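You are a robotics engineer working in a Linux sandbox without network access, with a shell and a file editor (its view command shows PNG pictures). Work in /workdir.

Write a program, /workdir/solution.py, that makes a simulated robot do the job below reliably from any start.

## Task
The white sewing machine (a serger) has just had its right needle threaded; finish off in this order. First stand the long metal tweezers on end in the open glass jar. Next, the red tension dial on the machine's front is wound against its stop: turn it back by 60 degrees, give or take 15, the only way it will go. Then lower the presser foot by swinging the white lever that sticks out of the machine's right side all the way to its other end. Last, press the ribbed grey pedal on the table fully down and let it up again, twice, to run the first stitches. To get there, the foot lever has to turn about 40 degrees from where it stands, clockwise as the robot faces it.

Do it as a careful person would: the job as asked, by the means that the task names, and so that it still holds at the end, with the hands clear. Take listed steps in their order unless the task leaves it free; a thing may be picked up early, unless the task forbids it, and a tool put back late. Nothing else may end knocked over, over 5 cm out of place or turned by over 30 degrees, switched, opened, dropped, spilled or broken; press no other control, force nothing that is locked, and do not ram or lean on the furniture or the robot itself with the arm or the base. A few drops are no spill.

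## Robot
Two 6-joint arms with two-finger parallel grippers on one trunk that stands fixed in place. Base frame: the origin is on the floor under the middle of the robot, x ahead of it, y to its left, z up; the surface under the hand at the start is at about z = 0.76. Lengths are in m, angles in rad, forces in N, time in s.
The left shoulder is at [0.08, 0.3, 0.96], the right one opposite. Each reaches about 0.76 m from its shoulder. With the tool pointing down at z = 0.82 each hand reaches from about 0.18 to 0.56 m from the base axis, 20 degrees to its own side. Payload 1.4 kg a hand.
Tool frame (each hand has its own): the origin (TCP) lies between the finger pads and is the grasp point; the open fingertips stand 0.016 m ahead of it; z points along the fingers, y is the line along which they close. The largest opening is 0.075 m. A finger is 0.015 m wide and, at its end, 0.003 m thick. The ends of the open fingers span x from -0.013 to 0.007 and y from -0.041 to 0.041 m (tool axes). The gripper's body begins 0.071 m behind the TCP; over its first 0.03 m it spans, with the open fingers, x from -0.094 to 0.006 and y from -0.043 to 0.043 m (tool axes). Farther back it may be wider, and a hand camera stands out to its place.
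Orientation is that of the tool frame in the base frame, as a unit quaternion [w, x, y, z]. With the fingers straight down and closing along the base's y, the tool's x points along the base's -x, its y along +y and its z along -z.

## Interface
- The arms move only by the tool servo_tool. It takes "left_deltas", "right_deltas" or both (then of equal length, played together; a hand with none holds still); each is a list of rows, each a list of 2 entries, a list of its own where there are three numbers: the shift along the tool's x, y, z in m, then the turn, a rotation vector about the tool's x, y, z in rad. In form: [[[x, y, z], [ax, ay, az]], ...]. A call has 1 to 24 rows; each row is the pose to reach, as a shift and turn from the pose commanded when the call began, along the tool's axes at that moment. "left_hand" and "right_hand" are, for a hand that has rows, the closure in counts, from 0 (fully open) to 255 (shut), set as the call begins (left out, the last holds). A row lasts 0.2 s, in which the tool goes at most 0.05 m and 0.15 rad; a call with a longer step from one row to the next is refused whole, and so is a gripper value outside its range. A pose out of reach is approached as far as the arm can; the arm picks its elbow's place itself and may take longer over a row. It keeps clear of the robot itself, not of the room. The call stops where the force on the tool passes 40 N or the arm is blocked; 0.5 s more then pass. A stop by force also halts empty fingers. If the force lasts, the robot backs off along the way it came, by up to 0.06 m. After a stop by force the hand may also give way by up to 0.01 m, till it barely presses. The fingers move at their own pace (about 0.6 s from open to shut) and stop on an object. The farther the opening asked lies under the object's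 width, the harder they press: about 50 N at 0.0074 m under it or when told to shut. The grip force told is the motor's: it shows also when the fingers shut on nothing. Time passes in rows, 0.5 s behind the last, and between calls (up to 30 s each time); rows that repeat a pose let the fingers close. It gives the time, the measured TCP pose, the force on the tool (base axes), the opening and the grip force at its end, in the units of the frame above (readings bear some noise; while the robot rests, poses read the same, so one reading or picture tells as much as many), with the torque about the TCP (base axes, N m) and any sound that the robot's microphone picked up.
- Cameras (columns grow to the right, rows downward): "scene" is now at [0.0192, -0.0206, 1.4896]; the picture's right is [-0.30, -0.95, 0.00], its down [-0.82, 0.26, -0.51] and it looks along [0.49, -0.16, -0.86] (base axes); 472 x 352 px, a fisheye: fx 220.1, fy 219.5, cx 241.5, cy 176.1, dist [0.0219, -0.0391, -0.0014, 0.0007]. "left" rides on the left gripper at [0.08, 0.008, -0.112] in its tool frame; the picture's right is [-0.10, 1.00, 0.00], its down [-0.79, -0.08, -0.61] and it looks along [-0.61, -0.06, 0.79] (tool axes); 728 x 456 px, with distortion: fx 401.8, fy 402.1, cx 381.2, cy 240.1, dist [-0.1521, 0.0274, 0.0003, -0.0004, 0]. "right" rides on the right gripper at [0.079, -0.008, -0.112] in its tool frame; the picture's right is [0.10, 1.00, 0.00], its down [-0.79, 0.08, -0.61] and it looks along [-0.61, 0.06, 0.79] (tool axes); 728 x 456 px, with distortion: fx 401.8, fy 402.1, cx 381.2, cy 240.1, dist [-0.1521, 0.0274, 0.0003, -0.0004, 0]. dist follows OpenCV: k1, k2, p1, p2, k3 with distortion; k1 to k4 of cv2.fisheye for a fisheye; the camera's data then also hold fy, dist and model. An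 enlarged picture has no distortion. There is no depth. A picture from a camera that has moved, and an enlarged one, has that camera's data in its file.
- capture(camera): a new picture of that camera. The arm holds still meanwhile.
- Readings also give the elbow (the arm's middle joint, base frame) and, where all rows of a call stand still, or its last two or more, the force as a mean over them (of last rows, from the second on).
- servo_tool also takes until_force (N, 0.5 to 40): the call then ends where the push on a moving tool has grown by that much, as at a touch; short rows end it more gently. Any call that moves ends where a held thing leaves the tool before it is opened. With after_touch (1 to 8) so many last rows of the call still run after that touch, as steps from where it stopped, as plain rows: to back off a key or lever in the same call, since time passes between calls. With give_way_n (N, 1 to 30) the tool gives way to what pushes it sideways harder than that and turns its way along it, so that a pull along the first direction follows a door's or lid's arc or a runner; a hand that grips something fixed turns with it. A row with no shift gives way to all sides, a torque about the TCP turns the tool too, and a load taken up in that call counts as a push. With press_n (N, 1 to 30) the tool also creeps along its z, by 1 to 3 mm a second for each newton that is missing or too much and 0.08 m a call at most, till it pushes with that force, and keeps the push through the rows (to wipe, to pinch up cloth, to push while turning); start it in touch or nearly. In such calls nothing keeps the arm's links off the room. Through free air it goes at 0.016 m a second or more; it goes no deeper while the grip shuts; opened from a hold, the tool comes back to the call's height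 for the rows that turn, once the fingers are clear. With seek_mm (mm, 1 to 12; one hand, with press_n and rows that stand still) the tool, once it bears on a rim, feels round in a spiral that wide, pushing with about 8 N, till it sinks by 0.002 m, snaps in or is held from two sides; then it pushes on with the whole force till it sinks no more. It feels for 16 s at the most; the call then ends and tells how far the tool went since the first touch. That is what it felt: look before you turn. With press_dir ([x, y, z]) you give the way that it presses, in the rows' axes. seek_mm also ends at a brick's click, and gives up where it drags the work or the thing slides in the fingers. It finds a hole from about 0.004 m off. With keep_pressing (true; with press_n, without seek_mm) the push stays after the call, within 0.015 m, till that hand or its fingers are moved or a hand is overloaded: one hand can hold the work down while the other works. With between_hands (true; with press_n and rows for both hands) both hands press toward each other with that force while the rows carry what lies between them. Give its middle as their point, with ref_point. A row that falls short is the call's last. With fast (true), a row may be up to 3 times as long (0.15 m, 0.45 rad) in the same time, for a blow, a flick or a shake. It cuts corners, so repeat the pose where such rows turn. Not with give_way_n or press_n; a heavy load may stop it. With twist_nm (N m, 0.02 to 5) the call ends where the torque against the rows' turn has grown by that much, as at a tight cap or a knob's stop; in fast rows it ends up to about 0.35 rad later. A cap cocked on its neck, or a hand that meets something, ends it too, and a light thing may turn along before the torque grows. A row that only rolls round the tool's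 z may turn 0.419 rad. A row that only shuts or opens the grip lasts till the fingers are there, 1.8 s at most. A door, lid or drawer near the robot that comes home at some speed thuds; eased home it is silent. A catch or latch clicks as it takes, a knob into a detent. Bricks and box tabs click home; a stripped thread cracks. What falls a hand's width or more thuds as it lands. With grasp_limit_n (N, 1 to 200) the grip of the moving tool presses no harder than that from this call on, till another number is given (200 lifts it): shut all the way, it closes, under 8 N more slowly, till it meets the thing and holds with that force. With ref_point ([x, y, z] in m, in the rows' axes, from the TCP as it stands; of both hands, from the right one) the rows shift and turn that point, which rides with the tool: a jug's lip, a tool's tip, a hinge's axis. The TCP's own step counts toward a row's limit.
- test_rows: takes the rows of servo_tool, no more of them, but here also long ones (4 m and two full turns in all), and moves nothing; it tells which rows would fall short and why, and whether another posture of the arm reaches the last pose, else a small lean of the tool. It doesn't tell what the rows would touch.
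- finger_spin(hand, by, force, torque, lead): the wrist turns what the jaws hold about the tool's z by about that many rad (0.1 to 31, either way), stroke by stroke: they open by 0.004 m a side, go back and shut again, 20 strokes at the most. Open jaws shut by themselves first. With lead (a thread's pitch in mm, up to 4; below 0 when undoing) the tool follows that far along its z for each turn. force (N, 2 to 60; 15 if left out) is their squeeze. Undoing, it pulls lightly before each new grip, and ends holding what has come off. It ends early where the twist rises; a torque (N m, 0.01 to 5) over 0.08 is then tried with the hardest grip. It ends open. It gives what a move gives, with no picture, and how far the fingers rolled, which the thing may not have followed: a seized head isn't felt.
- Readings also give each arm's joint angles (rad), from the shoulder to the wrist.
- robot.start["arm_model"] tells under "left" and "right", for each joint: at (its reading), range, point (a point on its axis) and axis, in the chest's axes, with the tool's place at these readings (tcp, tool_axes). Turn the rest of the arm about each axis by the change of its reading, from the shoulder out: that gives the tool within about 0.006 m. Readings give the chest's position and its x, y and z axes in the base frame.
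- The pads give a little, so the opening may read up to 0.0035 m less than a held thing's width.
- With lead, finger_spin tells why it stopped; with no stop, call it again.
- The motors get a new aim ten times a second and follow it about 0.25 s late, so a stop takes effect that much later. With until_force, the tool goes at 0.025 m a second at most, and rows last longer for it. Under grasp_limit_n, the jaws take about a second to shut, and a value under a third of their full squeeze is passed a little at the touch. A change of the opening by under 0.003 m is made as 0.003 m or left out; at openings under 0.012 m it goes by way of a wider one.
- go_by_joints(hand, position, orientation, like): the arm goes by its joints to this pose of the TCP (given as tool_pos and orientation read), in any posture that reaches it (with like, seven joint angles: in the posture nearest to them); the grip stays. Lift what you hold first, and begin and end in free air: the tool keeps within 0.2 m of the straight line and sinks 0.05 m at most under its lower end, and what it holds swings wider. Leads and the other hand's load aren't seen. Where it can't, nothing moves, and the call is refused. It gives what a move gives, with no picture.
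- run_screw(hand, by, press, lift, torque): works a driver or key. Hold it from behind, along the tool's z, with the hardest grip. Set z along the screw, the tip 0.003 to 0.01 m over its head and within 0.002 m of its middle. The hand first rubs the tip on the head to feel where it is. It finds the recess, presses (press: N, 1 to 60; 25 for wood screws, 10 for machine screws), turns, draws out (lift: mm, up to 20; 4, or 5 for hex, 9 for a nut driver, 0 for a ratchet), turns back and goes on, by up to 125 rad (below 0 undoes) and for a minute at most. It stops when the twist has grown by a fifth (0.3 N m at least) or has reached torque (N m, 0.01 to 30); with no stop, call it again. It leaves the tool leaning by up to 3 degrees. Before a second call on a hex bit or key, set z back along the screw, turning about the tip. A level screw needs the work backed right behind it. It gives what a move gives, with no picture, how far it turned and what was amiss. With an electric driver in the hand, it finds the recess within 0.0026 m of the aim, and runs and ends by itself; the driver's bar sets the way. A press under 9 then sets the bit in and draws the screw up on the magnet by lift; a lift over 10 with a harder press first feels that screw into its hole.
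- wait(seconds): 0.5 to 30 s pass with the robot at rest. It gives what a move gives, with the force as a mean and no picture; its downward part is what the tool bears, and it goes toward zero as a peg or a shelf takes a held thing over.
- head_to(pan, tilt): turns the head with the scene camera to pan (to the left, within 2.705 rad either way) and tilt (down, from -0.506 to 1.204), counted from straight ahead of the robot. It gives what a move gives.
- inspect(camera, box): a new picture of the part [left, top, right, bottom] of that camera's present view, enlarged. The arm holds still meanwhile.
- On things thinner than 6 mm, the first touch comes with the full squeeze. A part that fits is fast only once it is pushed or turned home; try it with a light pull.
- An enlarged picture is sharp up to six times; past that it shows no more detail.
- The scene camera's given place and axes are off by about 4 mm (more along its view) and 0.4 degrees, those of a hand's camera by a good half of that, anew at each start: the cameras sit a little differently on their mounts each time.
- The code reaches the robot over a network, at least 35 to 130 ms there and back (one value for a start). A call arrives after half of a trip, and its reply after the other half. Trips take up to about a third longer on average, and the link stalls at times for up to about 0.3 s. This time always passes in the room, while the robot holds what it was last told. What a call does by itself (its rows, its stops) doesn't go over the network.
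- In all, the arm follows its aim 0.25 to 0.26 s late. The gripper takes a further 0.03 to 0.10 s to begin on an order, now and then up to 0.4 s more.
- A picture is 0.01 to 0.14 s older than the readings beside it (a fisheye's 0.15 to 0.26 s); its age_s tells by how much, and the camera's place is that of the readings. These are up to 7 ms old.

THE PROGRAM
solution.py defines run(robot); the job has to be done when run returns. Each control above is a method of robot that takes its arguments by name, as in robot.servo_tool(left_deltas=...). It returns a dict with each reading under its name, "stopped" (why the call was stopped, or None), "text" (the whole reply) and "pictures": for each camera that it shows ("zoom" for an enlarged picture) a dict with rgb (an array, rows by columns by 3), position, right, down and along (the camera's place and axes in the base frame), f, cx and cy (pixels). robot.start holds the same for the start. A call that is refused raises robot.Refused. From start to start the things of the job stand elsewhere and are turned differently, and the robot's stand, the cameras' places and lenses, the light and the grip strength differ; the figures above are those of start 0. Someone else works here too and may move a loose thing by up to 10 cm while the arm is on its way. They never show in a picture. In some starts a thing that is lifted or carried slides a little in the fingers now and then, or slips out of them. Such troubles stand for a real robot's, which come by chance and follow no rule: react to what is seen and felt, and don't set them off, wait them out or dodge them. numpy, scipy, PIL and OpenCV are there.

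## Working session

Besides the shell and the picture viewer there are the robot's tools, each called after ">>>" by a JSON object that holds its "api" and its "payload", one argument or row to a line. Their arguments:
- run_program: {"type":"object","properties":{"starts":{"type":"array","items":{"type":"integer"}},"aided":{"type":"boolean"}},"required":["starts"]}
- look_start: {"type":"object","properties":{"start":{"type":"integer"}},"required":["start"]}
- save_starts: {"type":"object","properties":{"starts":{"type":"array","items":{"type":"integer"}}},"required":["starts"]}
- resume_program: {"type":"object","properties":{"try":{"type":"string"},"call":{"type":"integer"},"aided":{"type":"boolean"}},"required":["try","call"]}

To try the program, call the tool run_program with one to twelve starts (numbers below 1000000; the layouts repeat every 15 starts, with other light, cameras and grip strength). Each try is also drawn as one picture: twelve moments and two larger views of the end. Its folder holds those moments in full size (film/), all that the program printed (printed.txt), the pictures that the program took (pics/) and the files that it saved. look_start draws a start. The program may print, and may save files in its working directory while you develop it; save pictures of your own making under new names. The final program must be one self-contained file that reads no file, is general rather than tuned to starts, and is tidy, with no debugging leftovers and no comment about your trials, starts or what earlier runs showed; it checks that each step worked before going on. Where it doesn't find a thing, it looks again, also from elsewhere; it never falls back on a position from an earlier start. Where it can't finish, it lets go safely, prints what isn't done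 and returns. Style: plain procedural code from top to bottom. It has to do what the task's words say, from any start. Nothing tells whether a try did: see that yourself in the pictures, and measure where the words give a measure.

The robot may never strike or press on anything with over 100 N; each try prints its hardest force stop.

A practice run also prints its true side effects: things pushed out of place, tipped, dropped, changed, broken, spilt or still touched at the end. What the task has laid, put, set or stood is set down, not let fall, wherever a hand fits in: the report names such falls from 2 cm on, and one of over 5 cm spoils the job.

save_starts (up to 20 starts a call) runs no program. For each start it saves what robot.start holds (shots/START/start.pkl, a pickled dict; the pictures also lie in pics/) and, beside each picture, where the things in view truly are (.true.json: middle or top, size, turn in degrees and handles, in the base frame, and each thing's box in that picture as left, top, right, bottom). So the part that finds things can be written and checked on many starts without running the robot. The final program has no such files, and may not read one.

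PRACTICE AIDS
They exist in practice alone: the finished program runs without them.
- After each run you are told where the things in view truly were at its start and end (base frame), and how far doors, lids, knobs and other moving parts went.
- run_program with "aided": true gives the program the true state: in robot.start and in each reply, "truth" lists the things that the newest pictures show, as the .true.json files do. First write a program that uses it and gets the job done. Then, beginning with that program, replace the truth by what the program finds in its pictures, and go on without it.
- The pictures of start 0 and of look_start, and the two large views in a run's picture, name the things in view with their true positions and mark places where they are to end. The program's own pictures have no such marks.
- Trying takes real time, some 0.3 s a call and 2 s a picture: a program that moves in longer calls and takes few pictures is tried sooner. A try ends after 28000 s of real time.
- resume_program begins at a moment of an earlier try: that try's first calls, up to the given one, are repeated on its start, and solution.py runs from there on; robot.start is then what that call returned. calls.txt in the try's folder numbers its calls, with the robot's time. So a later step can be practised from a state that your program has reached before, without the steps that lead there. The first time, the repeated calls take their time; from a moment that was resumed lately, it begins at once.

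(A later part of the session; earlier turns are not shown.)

View /tmp/s0.png

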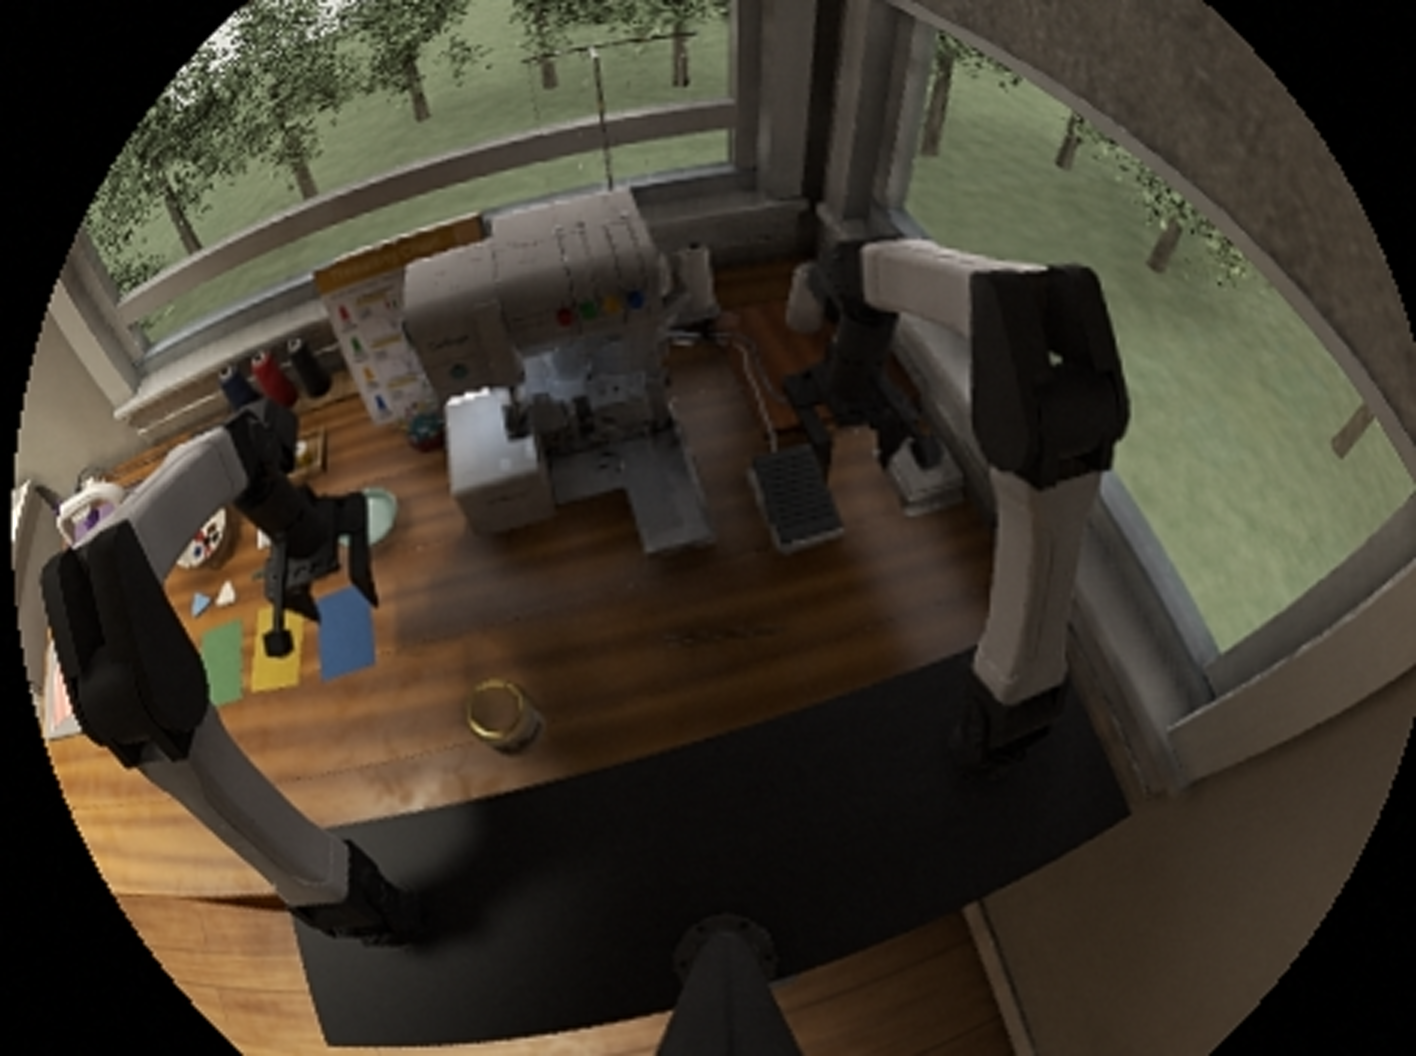

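```bash
cd /workdir; python3 -c "
import cv2,numpy as np
ims=[]
for s in range(15):
    im=cv2.imread(f'shots/{s}/pics/000_scene.png')
    im=cv2.resize(im,None,fx=1.5,fy=1.5,interpolation=cv2.INTER_CUBIC)
    cv2.putText(im,str(s),(5,30),0,1,(0,255,255),2)
    ims.append(im)
ims.append(ims[0]*0)
cv2.imwrite('/tmp/a.png',np.vstack([np.hstack(ims[i:i+2]) for i in (2,4)]+[np.hstack([ims[10],ims[13]])]))
"
```

```text
(no output)
```

View /tmp/a.png

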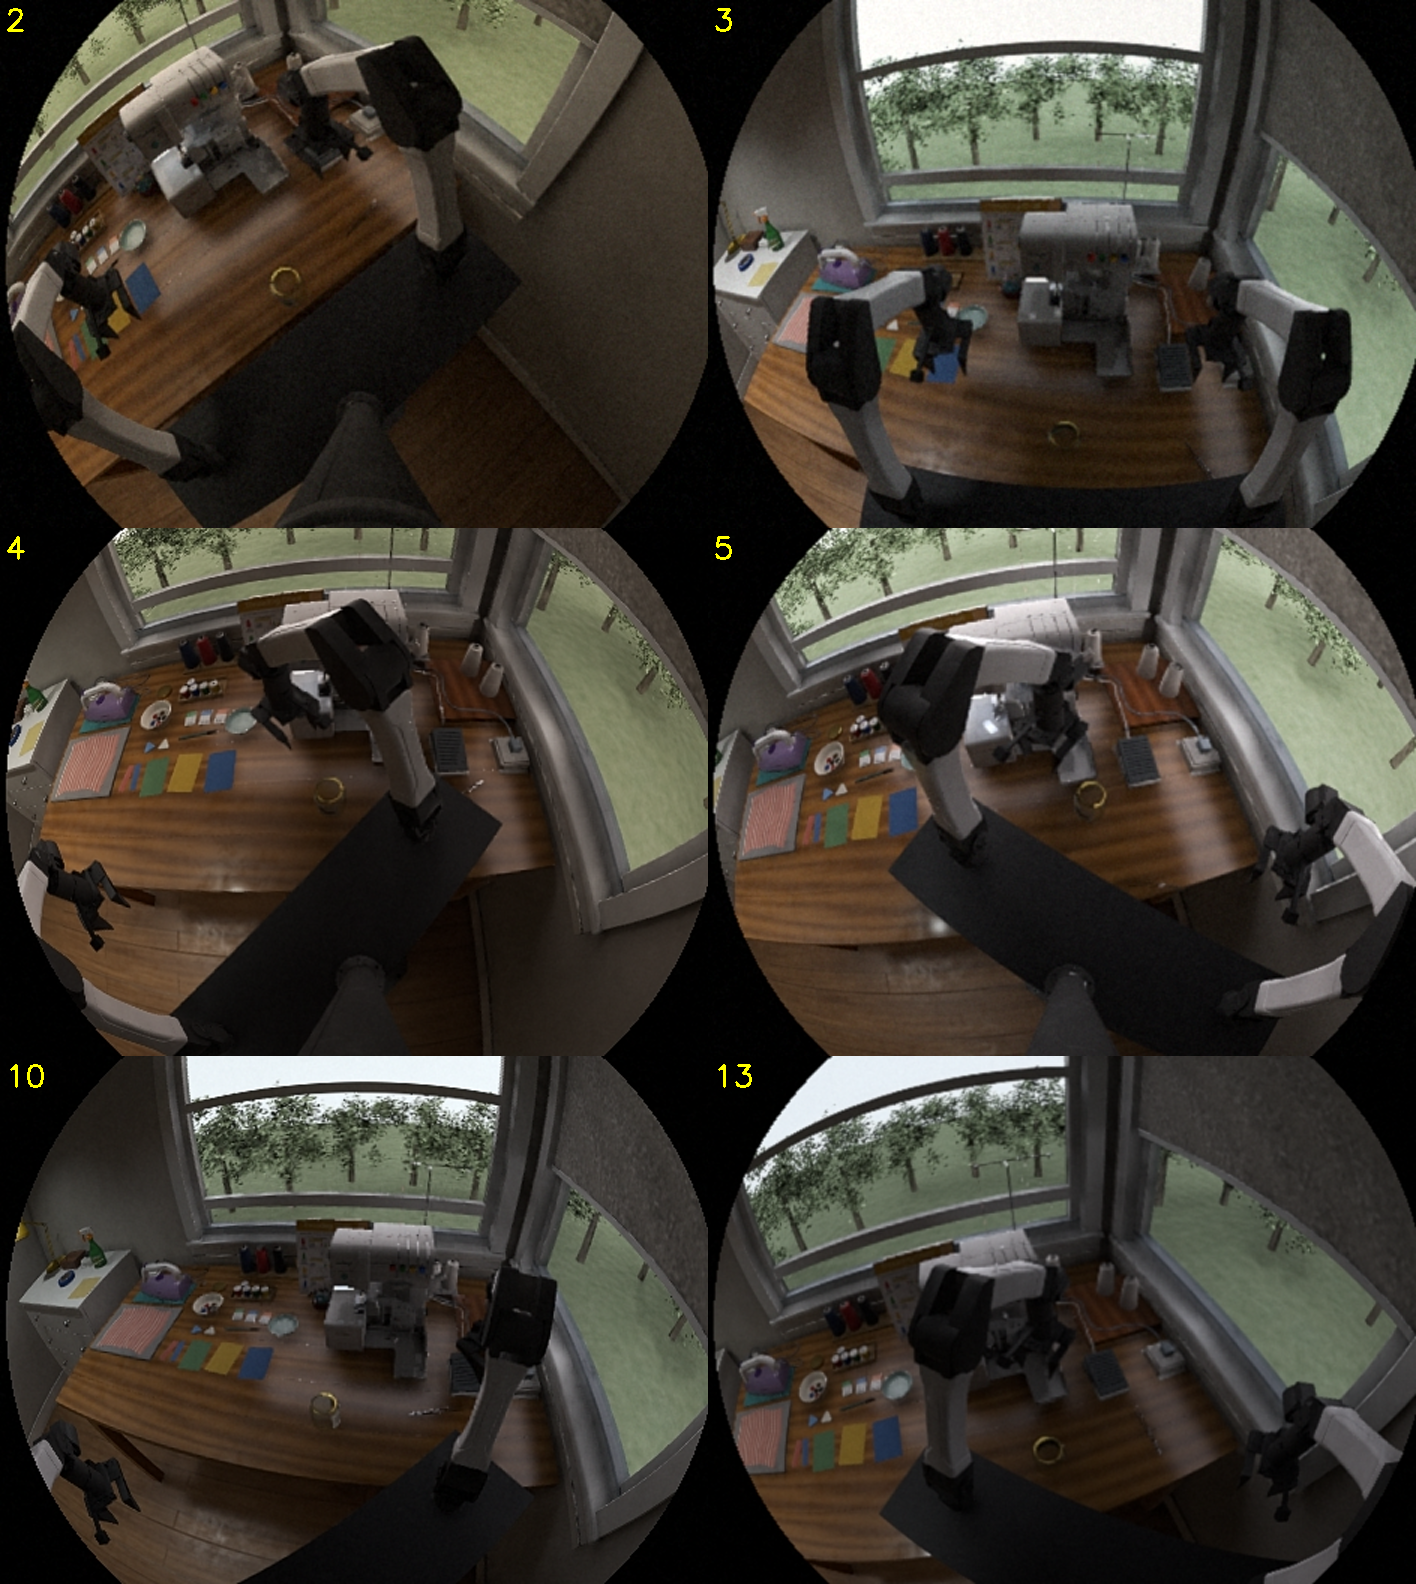

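```bash
cd /workdir; cat > solution.py <<'E'
import numpy as np, json, pickle
def run(robot):
    print([a for a in dir(robot) if not a.startswith('_')])
    print(robot.start.keys())
    r=robot.head_to(pan=-0.05,tilt=0.75)
    print(r.keys(), r['text'], r['pictures'].keys())
    r=robot.capture(camera='scene')
    p=r['pictures']['scene']
    print(r['text'])
    T={}
    for box in ([180,110,310,240],[230,140,290,185],[260,140,320,185],[280,200,360,260],[230,270,330,340],[150,280,210,325]):
        r=robot.inspect(camera='scene',box=box)
        z=r['pictures']['zoom']
        print({k:(v if k!='rgb' else v.shape) for k,v in z.items()}, r['time'])
        tr=r['truth']
        for t in (tr['things'] if isinstance(tr,dict) else tr): T[t['name']]=t
    for t in T.values(): print(t)
E
```

```text
(no output)
```

>>> {"api": "run_program", "payload": {
  "starts": [0],
  "aided": true
}}

```text
start 0: the program crashed; ended at 2 s after 3 calls; force stops 0; side effects: none; picture: runs/003_start0/film.png
truly, at the start (base frame, m): tweezers middle [0.293, -0.105, 0.764], turned 79.0 degrees; button jar middle [0.255, 0.153, 0.809], turned -68.0 degrees; foot lever middle [0.662, -0.158, 0.951], turned to 36.0 degrees (shut -8.0, open 36.0); pedal middle [0.442, -0.25, 0.797], turned to -0.0 degrees (shut 0.0, open 12.0); foot control middle [0.442, -0.25, 0.769], turned -90.0 degrees; woven swatch middle [0.44, 0.369, 0.761], its own corners [[0.374, 0.409, 0.761], [0.38, 0.324, 0.761], [0.505, 0.33, 0.761], [0.499, 0.414, 0.761]], 100% lying open; serger plug middle [0.435, -0.435, 0.801], turned -90.0 degrees; woven swatch middle [0.445, 0.484, 0.761], its own corners [[0.386, 0.533, 0.761], [0.379, 0.449, 0.761], [0.503, 0.435, 0.761], [0.51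, 0.519, 0.761]], 100% lying open; pin dish middle [0.595, 0.322, 0.771], turned -90.0 degrees; tweezer leg middle [0.297, -0.114, 0.764], turned to -0.0 degrees (shut 0.0, open 5.0); serger cord middle [0.644, -0.31, 0.792]; front cover middle [0.517, -0.08, 0.786], turned to 90.0 degrees (shut 0.0, open 90.0); lint brush middle [0.571, 0.469, 0.765], turned -85.0 degrees; needle pack middle [0.635, 0.4, 0.763], turned -96.0 degrees; foot control cord middle [0.667, -0.238, 0.788]; thread cone middle [0.662, -0.429, 0.84], turned -20.0 degrees
truly, at the end (base frame, m): tweezers middle [0.293, -0.105, 0.764], turned 79.0 degrees; button jar middle [0.255, 0.153, 0.809], turned -68.0 degrees; red tension dial middle [0.591, -0.022, 1.026], turned to -60.0 degrees (shut -60.0, open 60.0); foot lever middle [0.662, -0.158, 0.951], turned to 36.0 degrees (shut -8.0, open 36.0); pedal middle [0.442, -0.25, 0.797], turned to -0.0 degrees (shut 0.0, open 12.0); foot control middle [0.442, -0.25, 0.769], turned -90.0 degrees; woven swatch middle [0.44, 0.369, 0.761], its own corners [[0.374, 0.409, 0.761], [0.38, 0.324, 0.761], [0.505, 0.33, 0.761], [0.499, 0.414, 0.761]], 100% lying open; serger plug middle [0.435, -0.435, 0.801], turned -90.0 degrees; woven swatch middle [0.445, 0.484, 0.761], its own corners [[0.386, 0.533, 0.761], [0.379, 0.449, 0.761], [0.503, 0.435, 0.761], [0.51, 0.519, 0.761]], 100% lying open; pin dish middle [0.595, 0.322, 0.771], turned -90.0 degrees; tweezer leg middle [0.297, -0.114, 0.764], turned to -0.0 degrees (shut 0.0, open 5.0); serger cord middle [0.644, -0.31, 0.792]; front cover middle [0.517, -0.08, 0.786], turned to 90.0 degrees (shut 0.0, open 90.0); lint brush middle [0.571, 0.469, 0.765], turned -85.0 degrees; needle pack middle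 [0.635, 0.4, 0.763], turned -96.0 degrees; foot control cord middle [0.667, -0.238, 0.788]
truly, parts that move: foot lever turns from -8 (shut) to 36 (open) degrees: 36 at the start, 36 to 36 on the way, 36 at the end; pedal turns from 0 (shut) to 12 (open) degrees: -0 at the start, -0 to -0 on the way, -0 at the end; tweezer leg turns from 0 (shut) to 5 (open) degrees: -0 at the start, -0 to -0 on the way, -0 at the end; front cover turns from 0 (shut) to 90 (open) degrees: 90 at the start, 90 to 90 on the way, 90 at the end; red tension dial turns from -60 (shut) to 60 (open) degrees: -60 at the start, -60 to -60 on the way, -60 at the end
['Refused', 'start']
dict_keys(['stopped', 'text', 'time', 'left_tool_pos', 'left_orientation', 'left_ft_force', 'left_wrist_torque', 'left_finger_gap', 'left_gripper_force', 'left_joint angles', 'left_elbow', 'right_tool_pos', 'right_orientation', 'right_ft_force', 'right_wrist_torque', 'right_finger_gap', 'right_gripper_force', 'right_joint angles', 'right_elbow', 'chest position', 'chest axes', 'head pan, tilt', 'truth', 'pictures', 'arm_model'])
dict_keys(['stopped', 'text', 'time', 'left_tool_pos', 'left_orientation', 'left_ft_force', 'left_wrist_torque', 'left_finger_gap', 'left_gripper_force', 'left_joint angles', 'left_elbow', 'right_tool_pos', 'right_orientation', 'right_ft_force', 'right_wrist_torque', 'right_finger_gap', 'right_gripper_force', 'right_joint angles', 'right_elbow', 'chest position', 'chest axes', 'head pan, tilt', 'truth', 'pictures']) time: 1.3
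left_tool_pos: [0.3935, 0.3006, 0.8917]
left_orientation: [-0.007, 0.004, 1.0, 0.003]
left_ft_force: [-0.3, 0.1, -0.1]
left_wrist_torque: [-0.01, 0.02, 0.01]
left_finger_gap: 0.075
left_gripper_force: 0.0
left_joint angles: [0.002, 0.459, 0.0, 1.613, 1.084, 1.578, -0.005]
left_elbow: [0.197, 0.2999, 1.197]
right_tool_pos: [0.3994, -0.2997, 0.8859]
right_orientation: [0.006, -0.005, 1.0, -0.004]
right_ft_force: [-0.4, 0.6, -0.6]
right_wrist_torque: [0.02, -0.01, 0.01]
right_finger_gap: 0.075
right_gripper_force: 0.1
right_joint angles: [0.005, 0.463, 0.0, 1.627, 1.04, 1.578, -0.005]
right_elbow: [0.198, -0.2991, 1.196]
chest position: [0.0001, -0.0, 0.96]
chest axes: [[1.0, 0.0, 0.0], [0.0, 1.0, 0.0], [0.0, 0.0, 1.0]]
head pan, tilt: [-0.051, 0.75] dict_keys([])
taken
Traceback (most recent call last):
  File "solution.py", line 14, in run
    print({k:(v if k!='rgb' else v.shape) for k,v in z.items()}, r['time'])
                                                                 ~^^^^^^^^
KeyError: 'time'
```

```bash
cd /workdir; ls -R runs/003_start0 | head -30; cat runs/003_start0/calls.txt; cat > solution.py <<'E'
import numpy as np, json, pickle
def run(robot):
    r=robot.head_to(pan=-0.05,tilt=0.75)
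    r=robot.capture(camera='scene')
    print(r.keys())
    T={}
    for box in ([180,110,310,240],[230,140,290,185],[260,140,320,185],[280,200,360,260],[230,270,330,340],[150,280,210,325]):
        r=robot.inspect(camera='scene',box=box)
        z=r['pictures']['zoom']
        print({k:(v if k!='rgb' else v.shape) for k,v in z.items() if k in('rgb','f','cx','cy','model','fy')}, r.keys())
        tr=r.get('truth',[])
        for t in (tr['things'] if isinstance(tr,dict) else tr): T[t['name']]=t
    json.dump(T,open('T.json','w'))
E
```

```text
runs/003_start0:
calls.txt
film
film.png
pics
printed.txt
solution.py

runs/003_start0/film:
00_0s.png
01_0s.png
02_0s.png
03_1s.png
04_1s.png
05_1s.png
06_1s.png
07_1s.png
08_1s.png
09_2s.png
10_2s.png
11_2s.png

runs/003_start0/pics:
000_left.json
000_left.png
000_right.json
000_right.png
000_scene.json
000_scene.png
002_scene.json
1 1.3 s head_to
2 1.4 s capture
3 1.5 s inspect
```

>>> {"api": "run_program", "payload": {
  "starts": [0],
  "aided": true
}}

```text
start 0: the program ran to its end; ended at 2 s after 8 calls; force stops 0; side effects: none; picture: runs/004_start0/film.png
truly, at the start (base frame, m): tweezers middle [0.293, -0.105, 0.764], turned 79.0 degrees; button jar middle [0.255, 0.153, 0.809], turned -68.0 degrees; foot lever middle [0.662, -0.158, 0.951], turned to 36.0 degrees (shut -8.0, open 36.0); pedal middle [0.442, -0.25, 0.797], turned to -0.0 degrees (shut 0.0, open 12.0); foot control middle [0.442, -0.25, 0.769], turned -90.0 degrees; woven swatch middle [0.44, 0.369, 0.761], its own corners [[0.374, 0.409, 0.761], [0.38, 0.324, 0.761], [0.505, 0.33, 0.761], [0.499, 0.414, 0.761]], 100% lying open; serger plug middle [0.435, -0.435, 0.801], turned -90.0 degrees; woven swatch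 middle [0.445, 0.484, 0.761], its own corners [[0.386, 0.533, 0.761], [0.379, 0.449, 0.761], [0.503, 0.435, 0.761], [0.51, 0.519, 0.761]], 100% lying open; pin dish middle [0.595, 0.322, 0.771], turned -90.0 degrees; tweezer leg middle [0.297, -0.114, 0.764], turned to -0.0 degrees (shut 0.0, open 5.0); serger cord middle [0.644, -0.31, 0.792]; front cover middle [0.517, -0.08, 0.786], turned to 90.0 degrees (shut 0.0, open 90.0); lint brush middle [0.571, 0.469, 0.765], turned -85.0 degrees; needle pack middle [0.635, 0.4, 0.763], turned -96.0 degrees; foot control cord middle [0.667, -0.238, 0.788]; thread cone middle [0.662, -0.429, 0.84], turned -20.0 degrees
truly, at the end (base frame, m): tweezers middle [0.293, -0.105, 0.764], turned 79.0 degrees; button jar middle [0.255, 0.153, 0.809], turned -68.0 degrees; foot lever middle [0.662, -0.158, 0.951], turned to 36.0 degrees (shut -8.0, open 36.0); pedal middle [0.442, -0.25, 0.797], turned to -0.0 degrees (shut 0.0, open 12.0); foot control middle [0.442, -0.25, 0.769], turned -90.0 degrees; woven swatch middle [0.44, 0.369, 0.761], its own corners [[0.374, 0.409, 0.761], [0.38, 0.324, 0.761], [0.505, 0.33, 0.761], [0.499, 0.414, 0.761]], 100% lying open; serger plug middle [0.435, -0.435, 0.801], turned -90.0 degrees; woven swatch middle [0.445, 0.484, 0.761], its own corners [[0.386, 0.533, 0.761], [0.379, 0.449, 0.761], [0.503, 0.435, 0.761], [0.51, 0.519, 0.761]], 100% lying open; pin dish middle [0.595, 0.322, 0.771], turned -90.0 degrees; tweezer leg middle [0.297, -0.114, 0.764], turned to -0.0 degrees (shut 0.0, open 5.0); serger cord middle [0.644, -0.31, 0.792]; front cover middle [0.517, -0.08, 0.786], turned to 90.0 degrees (shut 0.0, open 90.0); lint brush middle [0.571, 0.469, 0.765], turned -85.0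 degrees; needle pack middle [0.635, 0.4, 0.763], turned -96.0 degrees; foot control cord middle [0.667, -0.238, 0.788]; thread cone middle [0.662, -0.429, 0.84], turned -20.0 degrees
truly, parts that move: foot lever turns from -8 (shut) to 36 (open) degrees: 36 at the start, 36 to 36 on the way, 36 at the end; pedal turns from 0 (shut) to 12 (open) degrees: -0 at the start, -0 to -0 on the way, -0 at the end; tweezer leg turns from 0 (shut) to 5 (open) degrees: -0 at the start, -0 to -0 on the way, -0 at the end; front cover turns from 0 (shut) to 90 (open) degrees: 90 at the start, 90 to 90 on the way, 90 at the end; red tension dial turns from -60 (shut) to 60 (open) degrees: -60 at the start, -60 to -60 on the way, -60 at the end
dict_keys(['stopped', 'text', 'taken', 'truth', 'pictures'])
{'f': 750.0, 'cx': 222.4, 'cy': 240.2, 'rgb': (472, 472, 3)} dict_keys(['stopped', 'text', '3.41 times; it has an f, cx and cy of its own', 'truth', 'pictures'])
{'f': 1695.3, 'cx': 89.7, 'cy': 343.2, 'rgb': (472, 472, 3)} dict_keys(['stopped', 'text', '7.70 times; it has an f, cx and cy of its own', 'truth', 'pictures'])
{'f': 1620.8, 'cx': -136.4, 'cy': 342.0, 'rgb': (472, 472, 3)} dict_keys(['stopped', 'text', '7.36 times; it has an f, cx and cy of its own', 'truth', 'pictures'])
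{'f': 1039.9, 'cx': -184.5, 'cy': -54.7, 'rgb': (472, 472, 3)} dict_keys(['stopped', 'text', '4.72 times; it has an f, cx and cy of its own', 'truth', 'pictures'])
{'f': 777.9, 'cx': 50.1, 'cy': -332.8, 'rgb': (472, 472, 3)} dict_keys(['stopped', 'text', '3.53 times; it has an f, cx and cy of its own', 'truth', 'pictures'])
{'f': 1243.6, 'cx': 665.1, 'cy': -626.7, 'rgb': (472, 472, 3)} dict_keys(['stopped', 'text', '5.65 times; it has an f, cx and cy of its own', 'truth', 'pictures'])
```

```bash
cd /workdir; ls runs/004_start0/pics runs/004_start0; cat runs/004_start0/pics/003_zoom.json; python3 -c "
import cv2,numpy as np,glob,json
fs=sorted(glob.glob('runs/004_start0/pics/*zoom*.png'))
ims=[cv2.imread(f) for f in fs]
cv2.imwrite('/tmp/a.png',np.vstack([np.hstack(ims[:3]),np.hstack(ims[3:])]))
for k,t in json.load(open('runs/004_start0/T.json')).items():
    if 'dial' in k or 'serger'==k or 'knob' in k or 'wheel' in k: print(t)
print(json.load(open('runs/004_start0/T.json')).keys())
"
```

```text
runs/004_start0:
T.json
calls.txt
film
film.png
pics
printed.txt
solution.py

runs/004_start0/pics:
000_left.json
000_left.png
000_right.json
000_right.png
000_scene.json
000_scene.png
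002_scene.json
002_scene.png
003_zoom.json
003_zoom.png
004_zoom.json
004_zoom.png
005_zoom.json
005_zoom.png
006_zoom.json
006_zoom.png
007_zoom.json
007_zoom.png
008_zoom.json
008_zoom.png
{"position": [0.0378, -0.0042, 1.5111], "right": [-0.0497, -0.9988, 0.0], "down": [-0.6805, 0.0338, -0.7319], "along": [0.731, -0.0363, -0.6814], "f": 750.0, "cx": 222.4, "cy": 240.2, "age_s": 0.165}{'name': 'red tension dial', 'centre': [0.591, -0.022, 1.026], 'handles': [[0.589, -0.022, 1.026]], 'moves': 'turns', 'axis': [1.0, 0.0, 0.0], 'pivot': [0.598, -0.022, 1.026], 'now': -60.0, 'shut_open': [-60.0, 60.0]}
dict_keys(['tweezers', 'button jar', 'red tension dial', 'foot lever', 'pedal', 'foot control', 'woven swatch', 'serger plug', 'pin dish', 'tweezer leg', 'serger cord', 'front cover', 'lint brush', 'needle pack', 'foot control cord', 'thread cone'])
```

View /tmp/a.png

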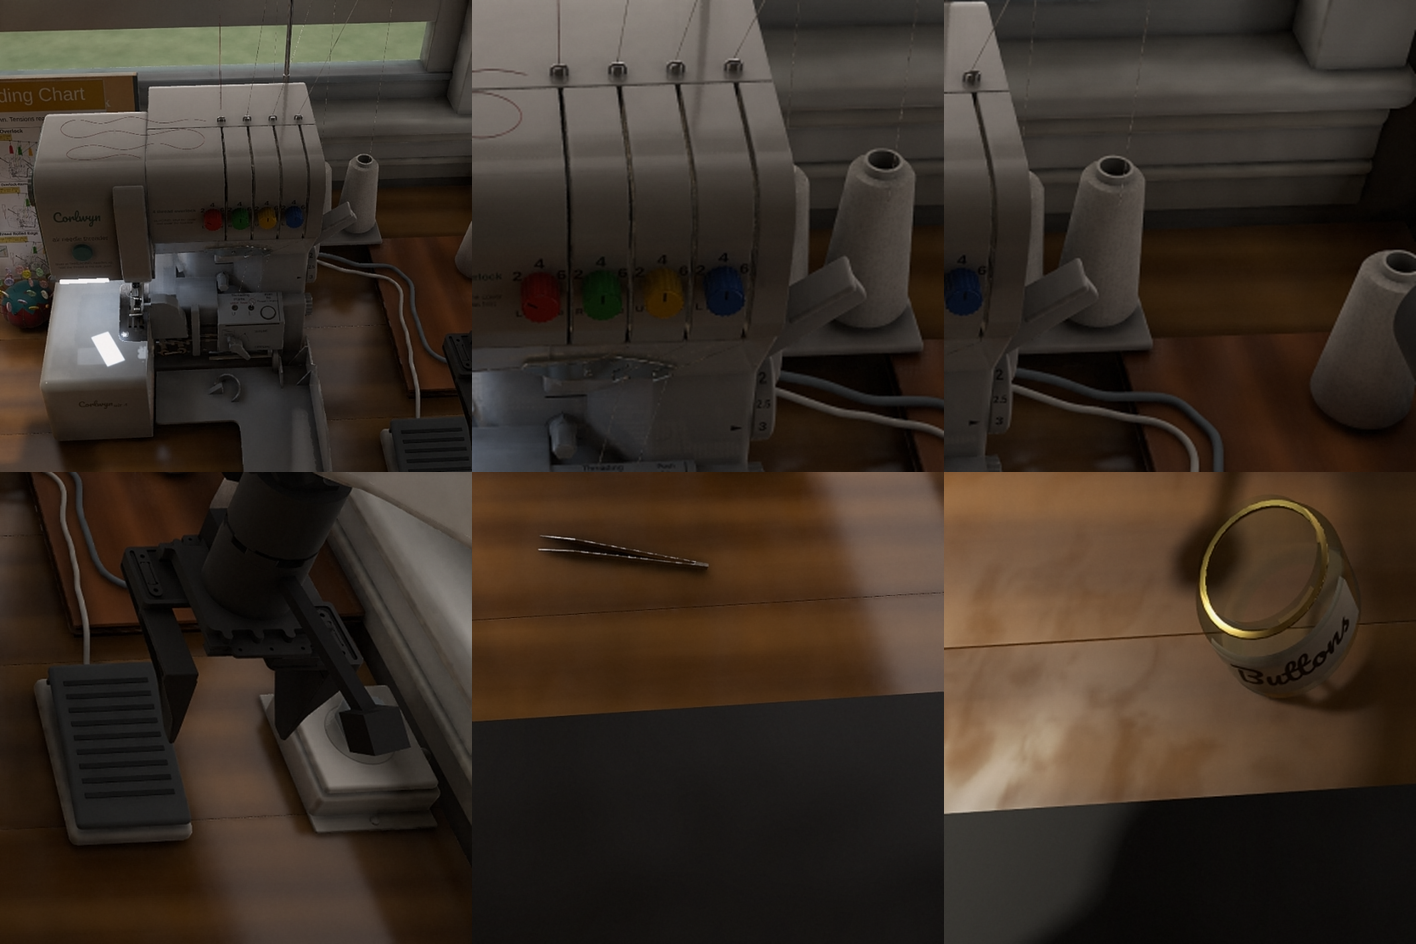

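View /workdir/runs/004_start0/film.png

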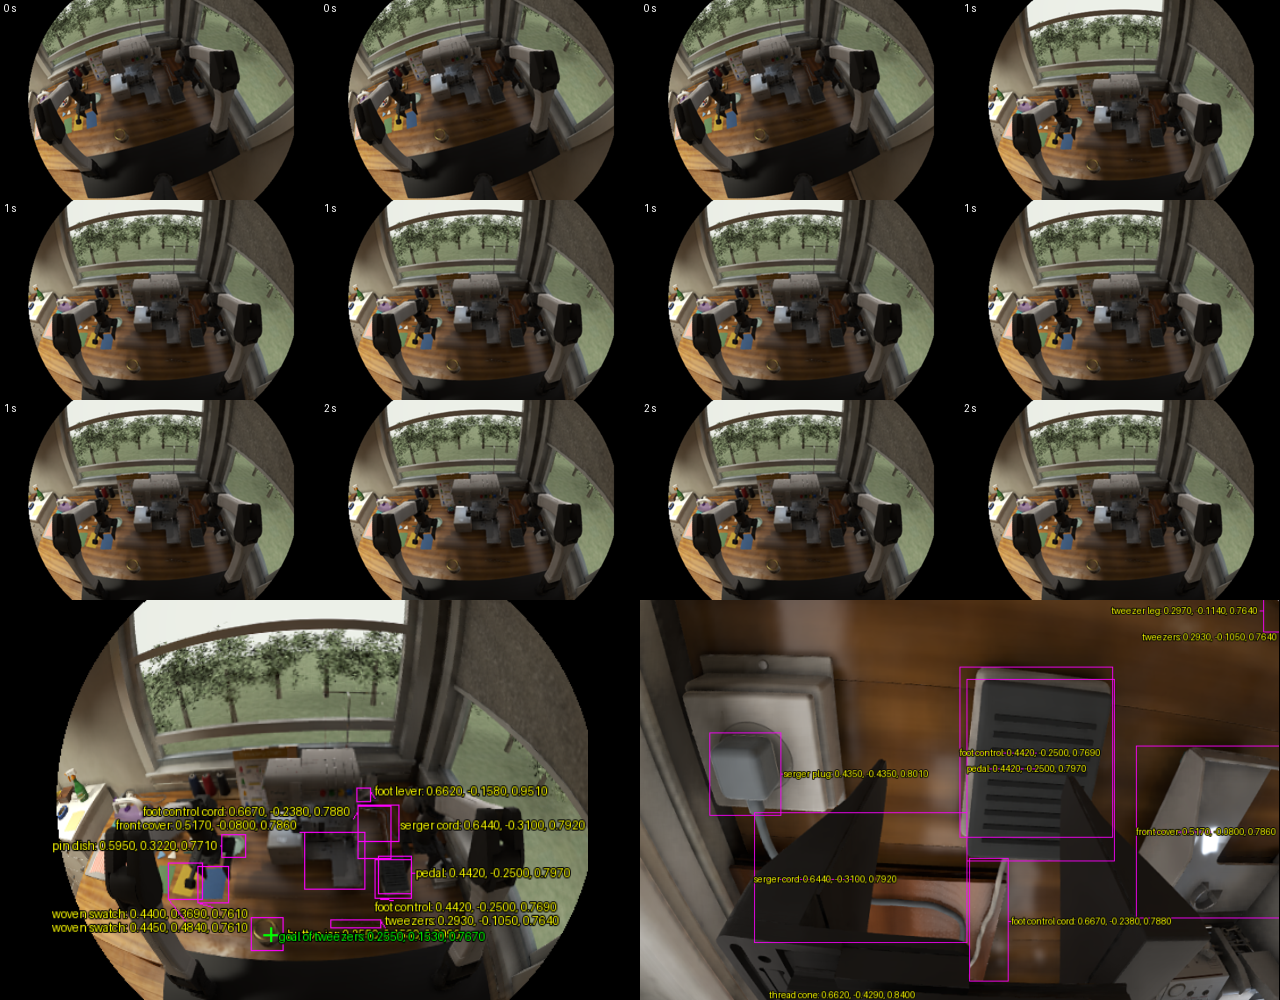

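```bash
mkdir -p /workdir/dev && cd /workdir/dev && cat > lib0.py <<'E'
import numpy as np, cv2, json, pickle
from scipy.spatial.transform import Rotation
L1,L2,L3,BEND=0.264,0.2523,0.074,0.240
WRIST_TO_TCP=np.array([0.044,0,0.165])
LOW=np.array([-2.58,-1.535,0.035,-1.535,0.035,-2.059]); HIGH=np.array([3.01,2.059,3.054,1.535,3.106,2.059])
SIDE={'left':1,'right':-1}
def rot(v): return Rotation.from_rotvec(v).as_matrix()
def rx(a): return rot([a,0,0])
def ry(a): return rot([0,a,0])
def rz(a): return rot([0,0,a])
def fk(hand,q,pts=False):
    s=SIDE[hand]
    Y=rz(-s*q[0]); sh=np.array([0.06,0.3*s,0.96])+Y@[0.02,0,0]
    el=sh+Y@ry(q[1])@[0,0,L1]
    w1=el+Y@ry(q[1]+q[2]-BEND)@[0,0,L2]
    A=Y@ry(q[1]+q[2]+q[3]); w2=w1+A@[0,0,L3]
    R=A@rx(-s*(q[4]-np.pi/2))@rz(-s*q[5])
    p=w2+R@WRIST_TO_TCP
    return (p,R,[sh,el,w1,w2]) if pts else (p,R)
def ik(hand,p,R):
    s=SIDE[hand]
    w=p-R@WRIST_TO_TCP-[0.06,0.3*s,0.96]
    yaw=np.arctan2(w[1],w[0]); B=rz(-yaw)@R
    pitch=np.arctan2(B[0,2],B[2,2])%(2*np.pi); b=-np.arcsin(B[1,2]); roll=np.arctan2(B[1,0],B[1,1])
    r=np.hypot(w[0],w[1])-0.02-L3*np.sin(pitch); z=w[2]-L3*np.cos(pitch)
    c=(r*r+z*z-L1*L1-L2*L2)/(2*L1*L2)
    if abs(c)>1: return None
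    e=np.arccos(c); q2=np.arctan2(r,z)-np.arctan2(L2*np.sin(e),L1+L2*np.cos(e))
    return np.array([-s*yaw,q2,e+BEND,pitch-q2-e-BEND,np.pi/2-s*b,-s*roll])
def joints(r,hand): return np.delete(np.array(r[hand+'_joint angles']),2)
def pose(r,hand):
    q=r[hand+'_orientation']
    return np.array(r[hand+'_tool_pos']),Rotation.from_quat([*q[1:],q[0]]).as_matrix()
def quat(R):
    q=Rotation.from_matrix(R).as_quat(); return [float(q[3]),*map(float,q[:3])]
def rv(R): return Rotation.from_matrix(R).as_rotvec()
def by_joints(robot,hand,q):
    p,R=fk(hand,q)
    return robot.go_by_joints(hand=hand,position=p.tolist(),orientation=quat(R),like=np.insert(q,2,0).tolist())
def rows_to(p0,R0,p,R,step=0.03,turn=0.12):
    d=R0.T@(p-p0); w=rv(R0.T@R)
    n=int(max(1,np.ceil(np.linalg.norm(d)/step),np.ceil(np.linalg.norm(w)/turn)))
    return [[(d*k/n).tolist(),(w*k/n).tolist()] for k in range(1,n+1)]
def axes(pic): return np.array([pic['right'],pic['down'],pic['along']],float)
def project(pic,P):
    c=(np.asarray(P,float)-pic['position'])@axes(pic).T
    x,y=c[...,0]/c[...,2],c[...,1]/c[...,2]
    m=pic.get('model')
    if m=='fisheye':
        rr=np.hypot(c[...,0],c[...,1])+1e-12; t=np.arctan2(rr,c[...,2]); k=pic['dist']
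        g=t*(1+k[0]*t**2+k[1]*t**4+k[2]*t**6+k[3]*t**8)/rr; x,y=c[...,0]*g,c[...,1]*g
    elif m=='radial':
        k1,k2,p1,p2,k3=pic['dist']; r2=x*x+y*y; g=1+k1*r2+k2*r2**2+k3*r2**3
        x,y=x*g+2*p1*x*y+p2*(r2+2*x*x),y*g+p1*(r2+2*y*y)+2*p2*x*y
    return np.stack([pic['f']*x+pic['cx'],pic.get('fy',pic['f'])*y+pic['cy']],-1)
def things(r):
    t=r.get('truth',[]); t=t['things'] if isinstance(t,dict) else t
    return {x['name']:x for x in t}
def room_of(T):
    a=np.array(T['pedal']['axis']); yaw=np.round(np.arctan2(-a[0],a[1])/(np.pi/4))*np.pi/4
    M=rz(yaw); return M,np.array(T['pedal']['pivot'])-M@[0.38,-0.25,0.778]
def loadpic(f):
    p=json.load(open(f+'.json')); p['rgb']=cv2.imread(f+'.png')[...,::-1].copy(); p['position']=np.array(p['position']); return p
E
cat > /tmp/t.py <<'E'
import sys; sys.path.insert(0,'/workdir/dev')
from lib0 import *
np.set_printoptions(precision=3,suppress=True)
for s in range(15):
    d=pickle.load(open(f'/workdir/shots/{s}/start.pkl','rb'))
    T={t['name']:t for t in json.load(open(f'/workdir/shots/{s}/pics/000_scene.true.json'))['things']}
    M,o=room_of(T); inv=lambda p:(M.T@(np.array(p)-o))[:2]
    print(s,'yaw',round(np.degrees(np.arctan2(M[1,0],M[0,0]))),'base',inv([0,0,0]),'Lb',inv([.06,.3,0]),'Rb',inv([.06,-.3,0]),'jar',inv(T['button jar']['centre']),'tw',inv(T['tweezers']['centre']) if 'tweezers' in T else None)
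    if s<2:
      for h in SIDE:
        p,R=pose(d,h); q=joints(d,h); P,Q=fk(h,q); print(h,P-p,rv(R.T@Q),ik(h,p,R)-q)
# compare with the given model far from the start
d=pickle.load(open(f'/workdir/shots/0/start.pkl','rb'))
for h in SIDE:
    m=d['arm_model'][h]; q=np.array([.5,.2,1.9,.3,1.0,.9]); q7=np.insert(q,2,0)
    R=np.eye(3);t=np.zeros(3)
    for a,pt,at,x in zip(m['axis'],m['point'],m['at'],q7):
        r=rot(np.array(a)*(x-at)); t=t+R@(pt-r@pt); R=R@r
    P,Q=fk(h,q); print(R@m['tcp']+t+[0,0,.96]-P, rv(Q.T@R@np.array(m['tool_axes']).T), ik(h,P,Q)-q)
E
python3 /tmp/t.py
```

```text
0 yaw 0 base [0. 0.] Lb [0.06 0.3 ] Rb [ 0.06 -0.3 ] jar [0.255 0.153] tw [ 0.293 -0.105]
left [-0.     0.     0.001] [-0.001  0.    -0.001] [-0.     0.002  0.003 -0.005 -0.001 -0.001]
right [-0.    -0.     0.001] [-0.003  0.     0.002] [ 0.002  0.001  0.003 -0.005  0.003  0.   ]
1 yaw 0 base [0.  0.1] Lb [0.06 0.4 ] Rb [ 0.06 -0.2 ] jar [ 0.263 -0.018] tw None
left [ 0.    -0.     0.001] [ 0.001  0.    -0.   ] [ 0.    -0.     0.005 -0.005  0.001  0.   ]
right [ 0.    -0.001  0.001] [ 0.001 -0.001  0.   ] [ 0.001  0.002  0.002 -0.003 -0.001  0.001]
2 yaw 0 base [-0.1  0.1] Lb [-0.04  0.4 ] Rb [-0.04 -0.2 ] jar [0.156 0.046] tw None
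3 yaw 0 base [-0.05  0.  ] Lb [0.01 0.3 ] Rb [ 0.01 -0.3 ] jar [0.233 0.026] tw [ 0.17  -0.293]
4 yaw -45 base [-0.05  0.05] Lb [-0.22   0.304] Rb [ 0.205 -0.12 ] jar [0.316 0.061] tw None
5 yaw 45 base [ 0. -0.] Lb [0.255 0.169] Rb [-0.169 -0.255] jar [ 0.345 -0.102] tw [ 0.134 -0.184]
6 yaw 0 base [-0.1  0.1] Lb [-0.04  0.4 ] Rb [-0.04 -0.2 ] jar [0.211 0.159] tw [ 0.248 -0.101]
7 yaw 0 base [0.   0.05] Lb [0.06 0.35] Rb [ 0.06 -0.25] jar [0.245 0.018] tw [ 0.269 -0.21 ]
8 yaw 0 base [0. 0.] Lb [0.06 0.3 ] Rb [ 0.06 -0.3 ] jar [ 0.35 -0.09] tw None
9 yaw 0 base [0. 0.] Lb [0.06 0.3 ] Rb [ 0.06 -0.3 ] jar [ 0.353 -0.055] tw [ 0.302 -0.257]
10 yaw -45 base [-0.2  0. ] Lb [-0.37   0.255] Rb [ 0.055 -0.169] jar [0.271 0.118] tw [ 0.328 -0.167]
11 yaw 0 base [-0.1  0.1] Lb [-0.04  0.4 ] Rb [-0.04 -0.2 ] jar [0.325 0.066] tw [ 0.319 -0.096]
12 yaw 0 base [-0.05  0.1 ] Lb [0.01 0.4 ] Rb [ 0.01 -0.2 ] jar [0.299 0.019] tw None
13 yaw 45 base [-0.05  0.  ] Lb [0.205 0.17 ] Rb [-0.22  -0.254] jar [ 0.262 -0.034] tw [ 0.261 -0.283]
14 yaw 0 base [-0.1   0.05] Lb [-0.04  0.35] Rb [-0.04 -0.25] jar [ 0.182 -0.052] tw [ 0.321 -0.142]
[ 0.    -0.001 -0.001] [-0. -0.  0.] [ 0. -0.  0. -0.  0.  0.]
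[ 0.     0.001 -0.001] [ 0. -0.  0.] [ 0. -0.  0. -0.  0.  0.]
```

```bash
cd /workdir/dev && cat > e1.py <<'E'
PARK=np.array([0,-0.9,2.62,0.35,np.pi/2,0])
def look(robot,P,half):
    d=np.array(P)-[0.02,0,1.5]
    robot.head_to(pan=float(np.arctan2(d[1],d[0])),tilt=float(min(1.2,np.arctan2(-d[2],np.hypot(d[0],d[1])))))
    r=robot.capture(camera='scene'); u=project(r['pictures']['scene'],P)
    return robot.inspect(camera='scene',box=[int(u[0]-half),int(u[1]-half),int(u[0]+half),int(u[1]+half)])
def run(robot):
    r=robot.start; T=things(r); M,o=room_of(T); log={}
    a={}
    for h in SIDE:
        p,R=pose(r,h); a[h+'_deltas']=[[(R.T@(np.array([0.29-p[0],0,0.09])*k/6)).tolist(),[0,0,0]] for k in range(1,7)]
    r=robot.servo_tool(**a); log['a']=r['text']; log['k']=list(r['pictures'])
    for h in SIDE:
        r=by_joints(robot,h,PARK); log[h]=r['text']
    robot.head_to(pan=0,tilt=0.9); T.update(things(robot.capture(camera='scene')))
    T.update(things(look(robot,o+M@[0.6,-0.04,1.0],45)))
    for P in ([0.27,-0.32,.76],[0.27,-0.07,.76],[0.27,0.18,.76],[0.44,-0.25,0.78]):
        T.update(things(look(robot,o+M@P,52)))
    log['T']=T
    json.dump(log,open('log.json','w'))
E
cat lib0.py e1.py > ../solution.py
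```

```text
(no output)
```

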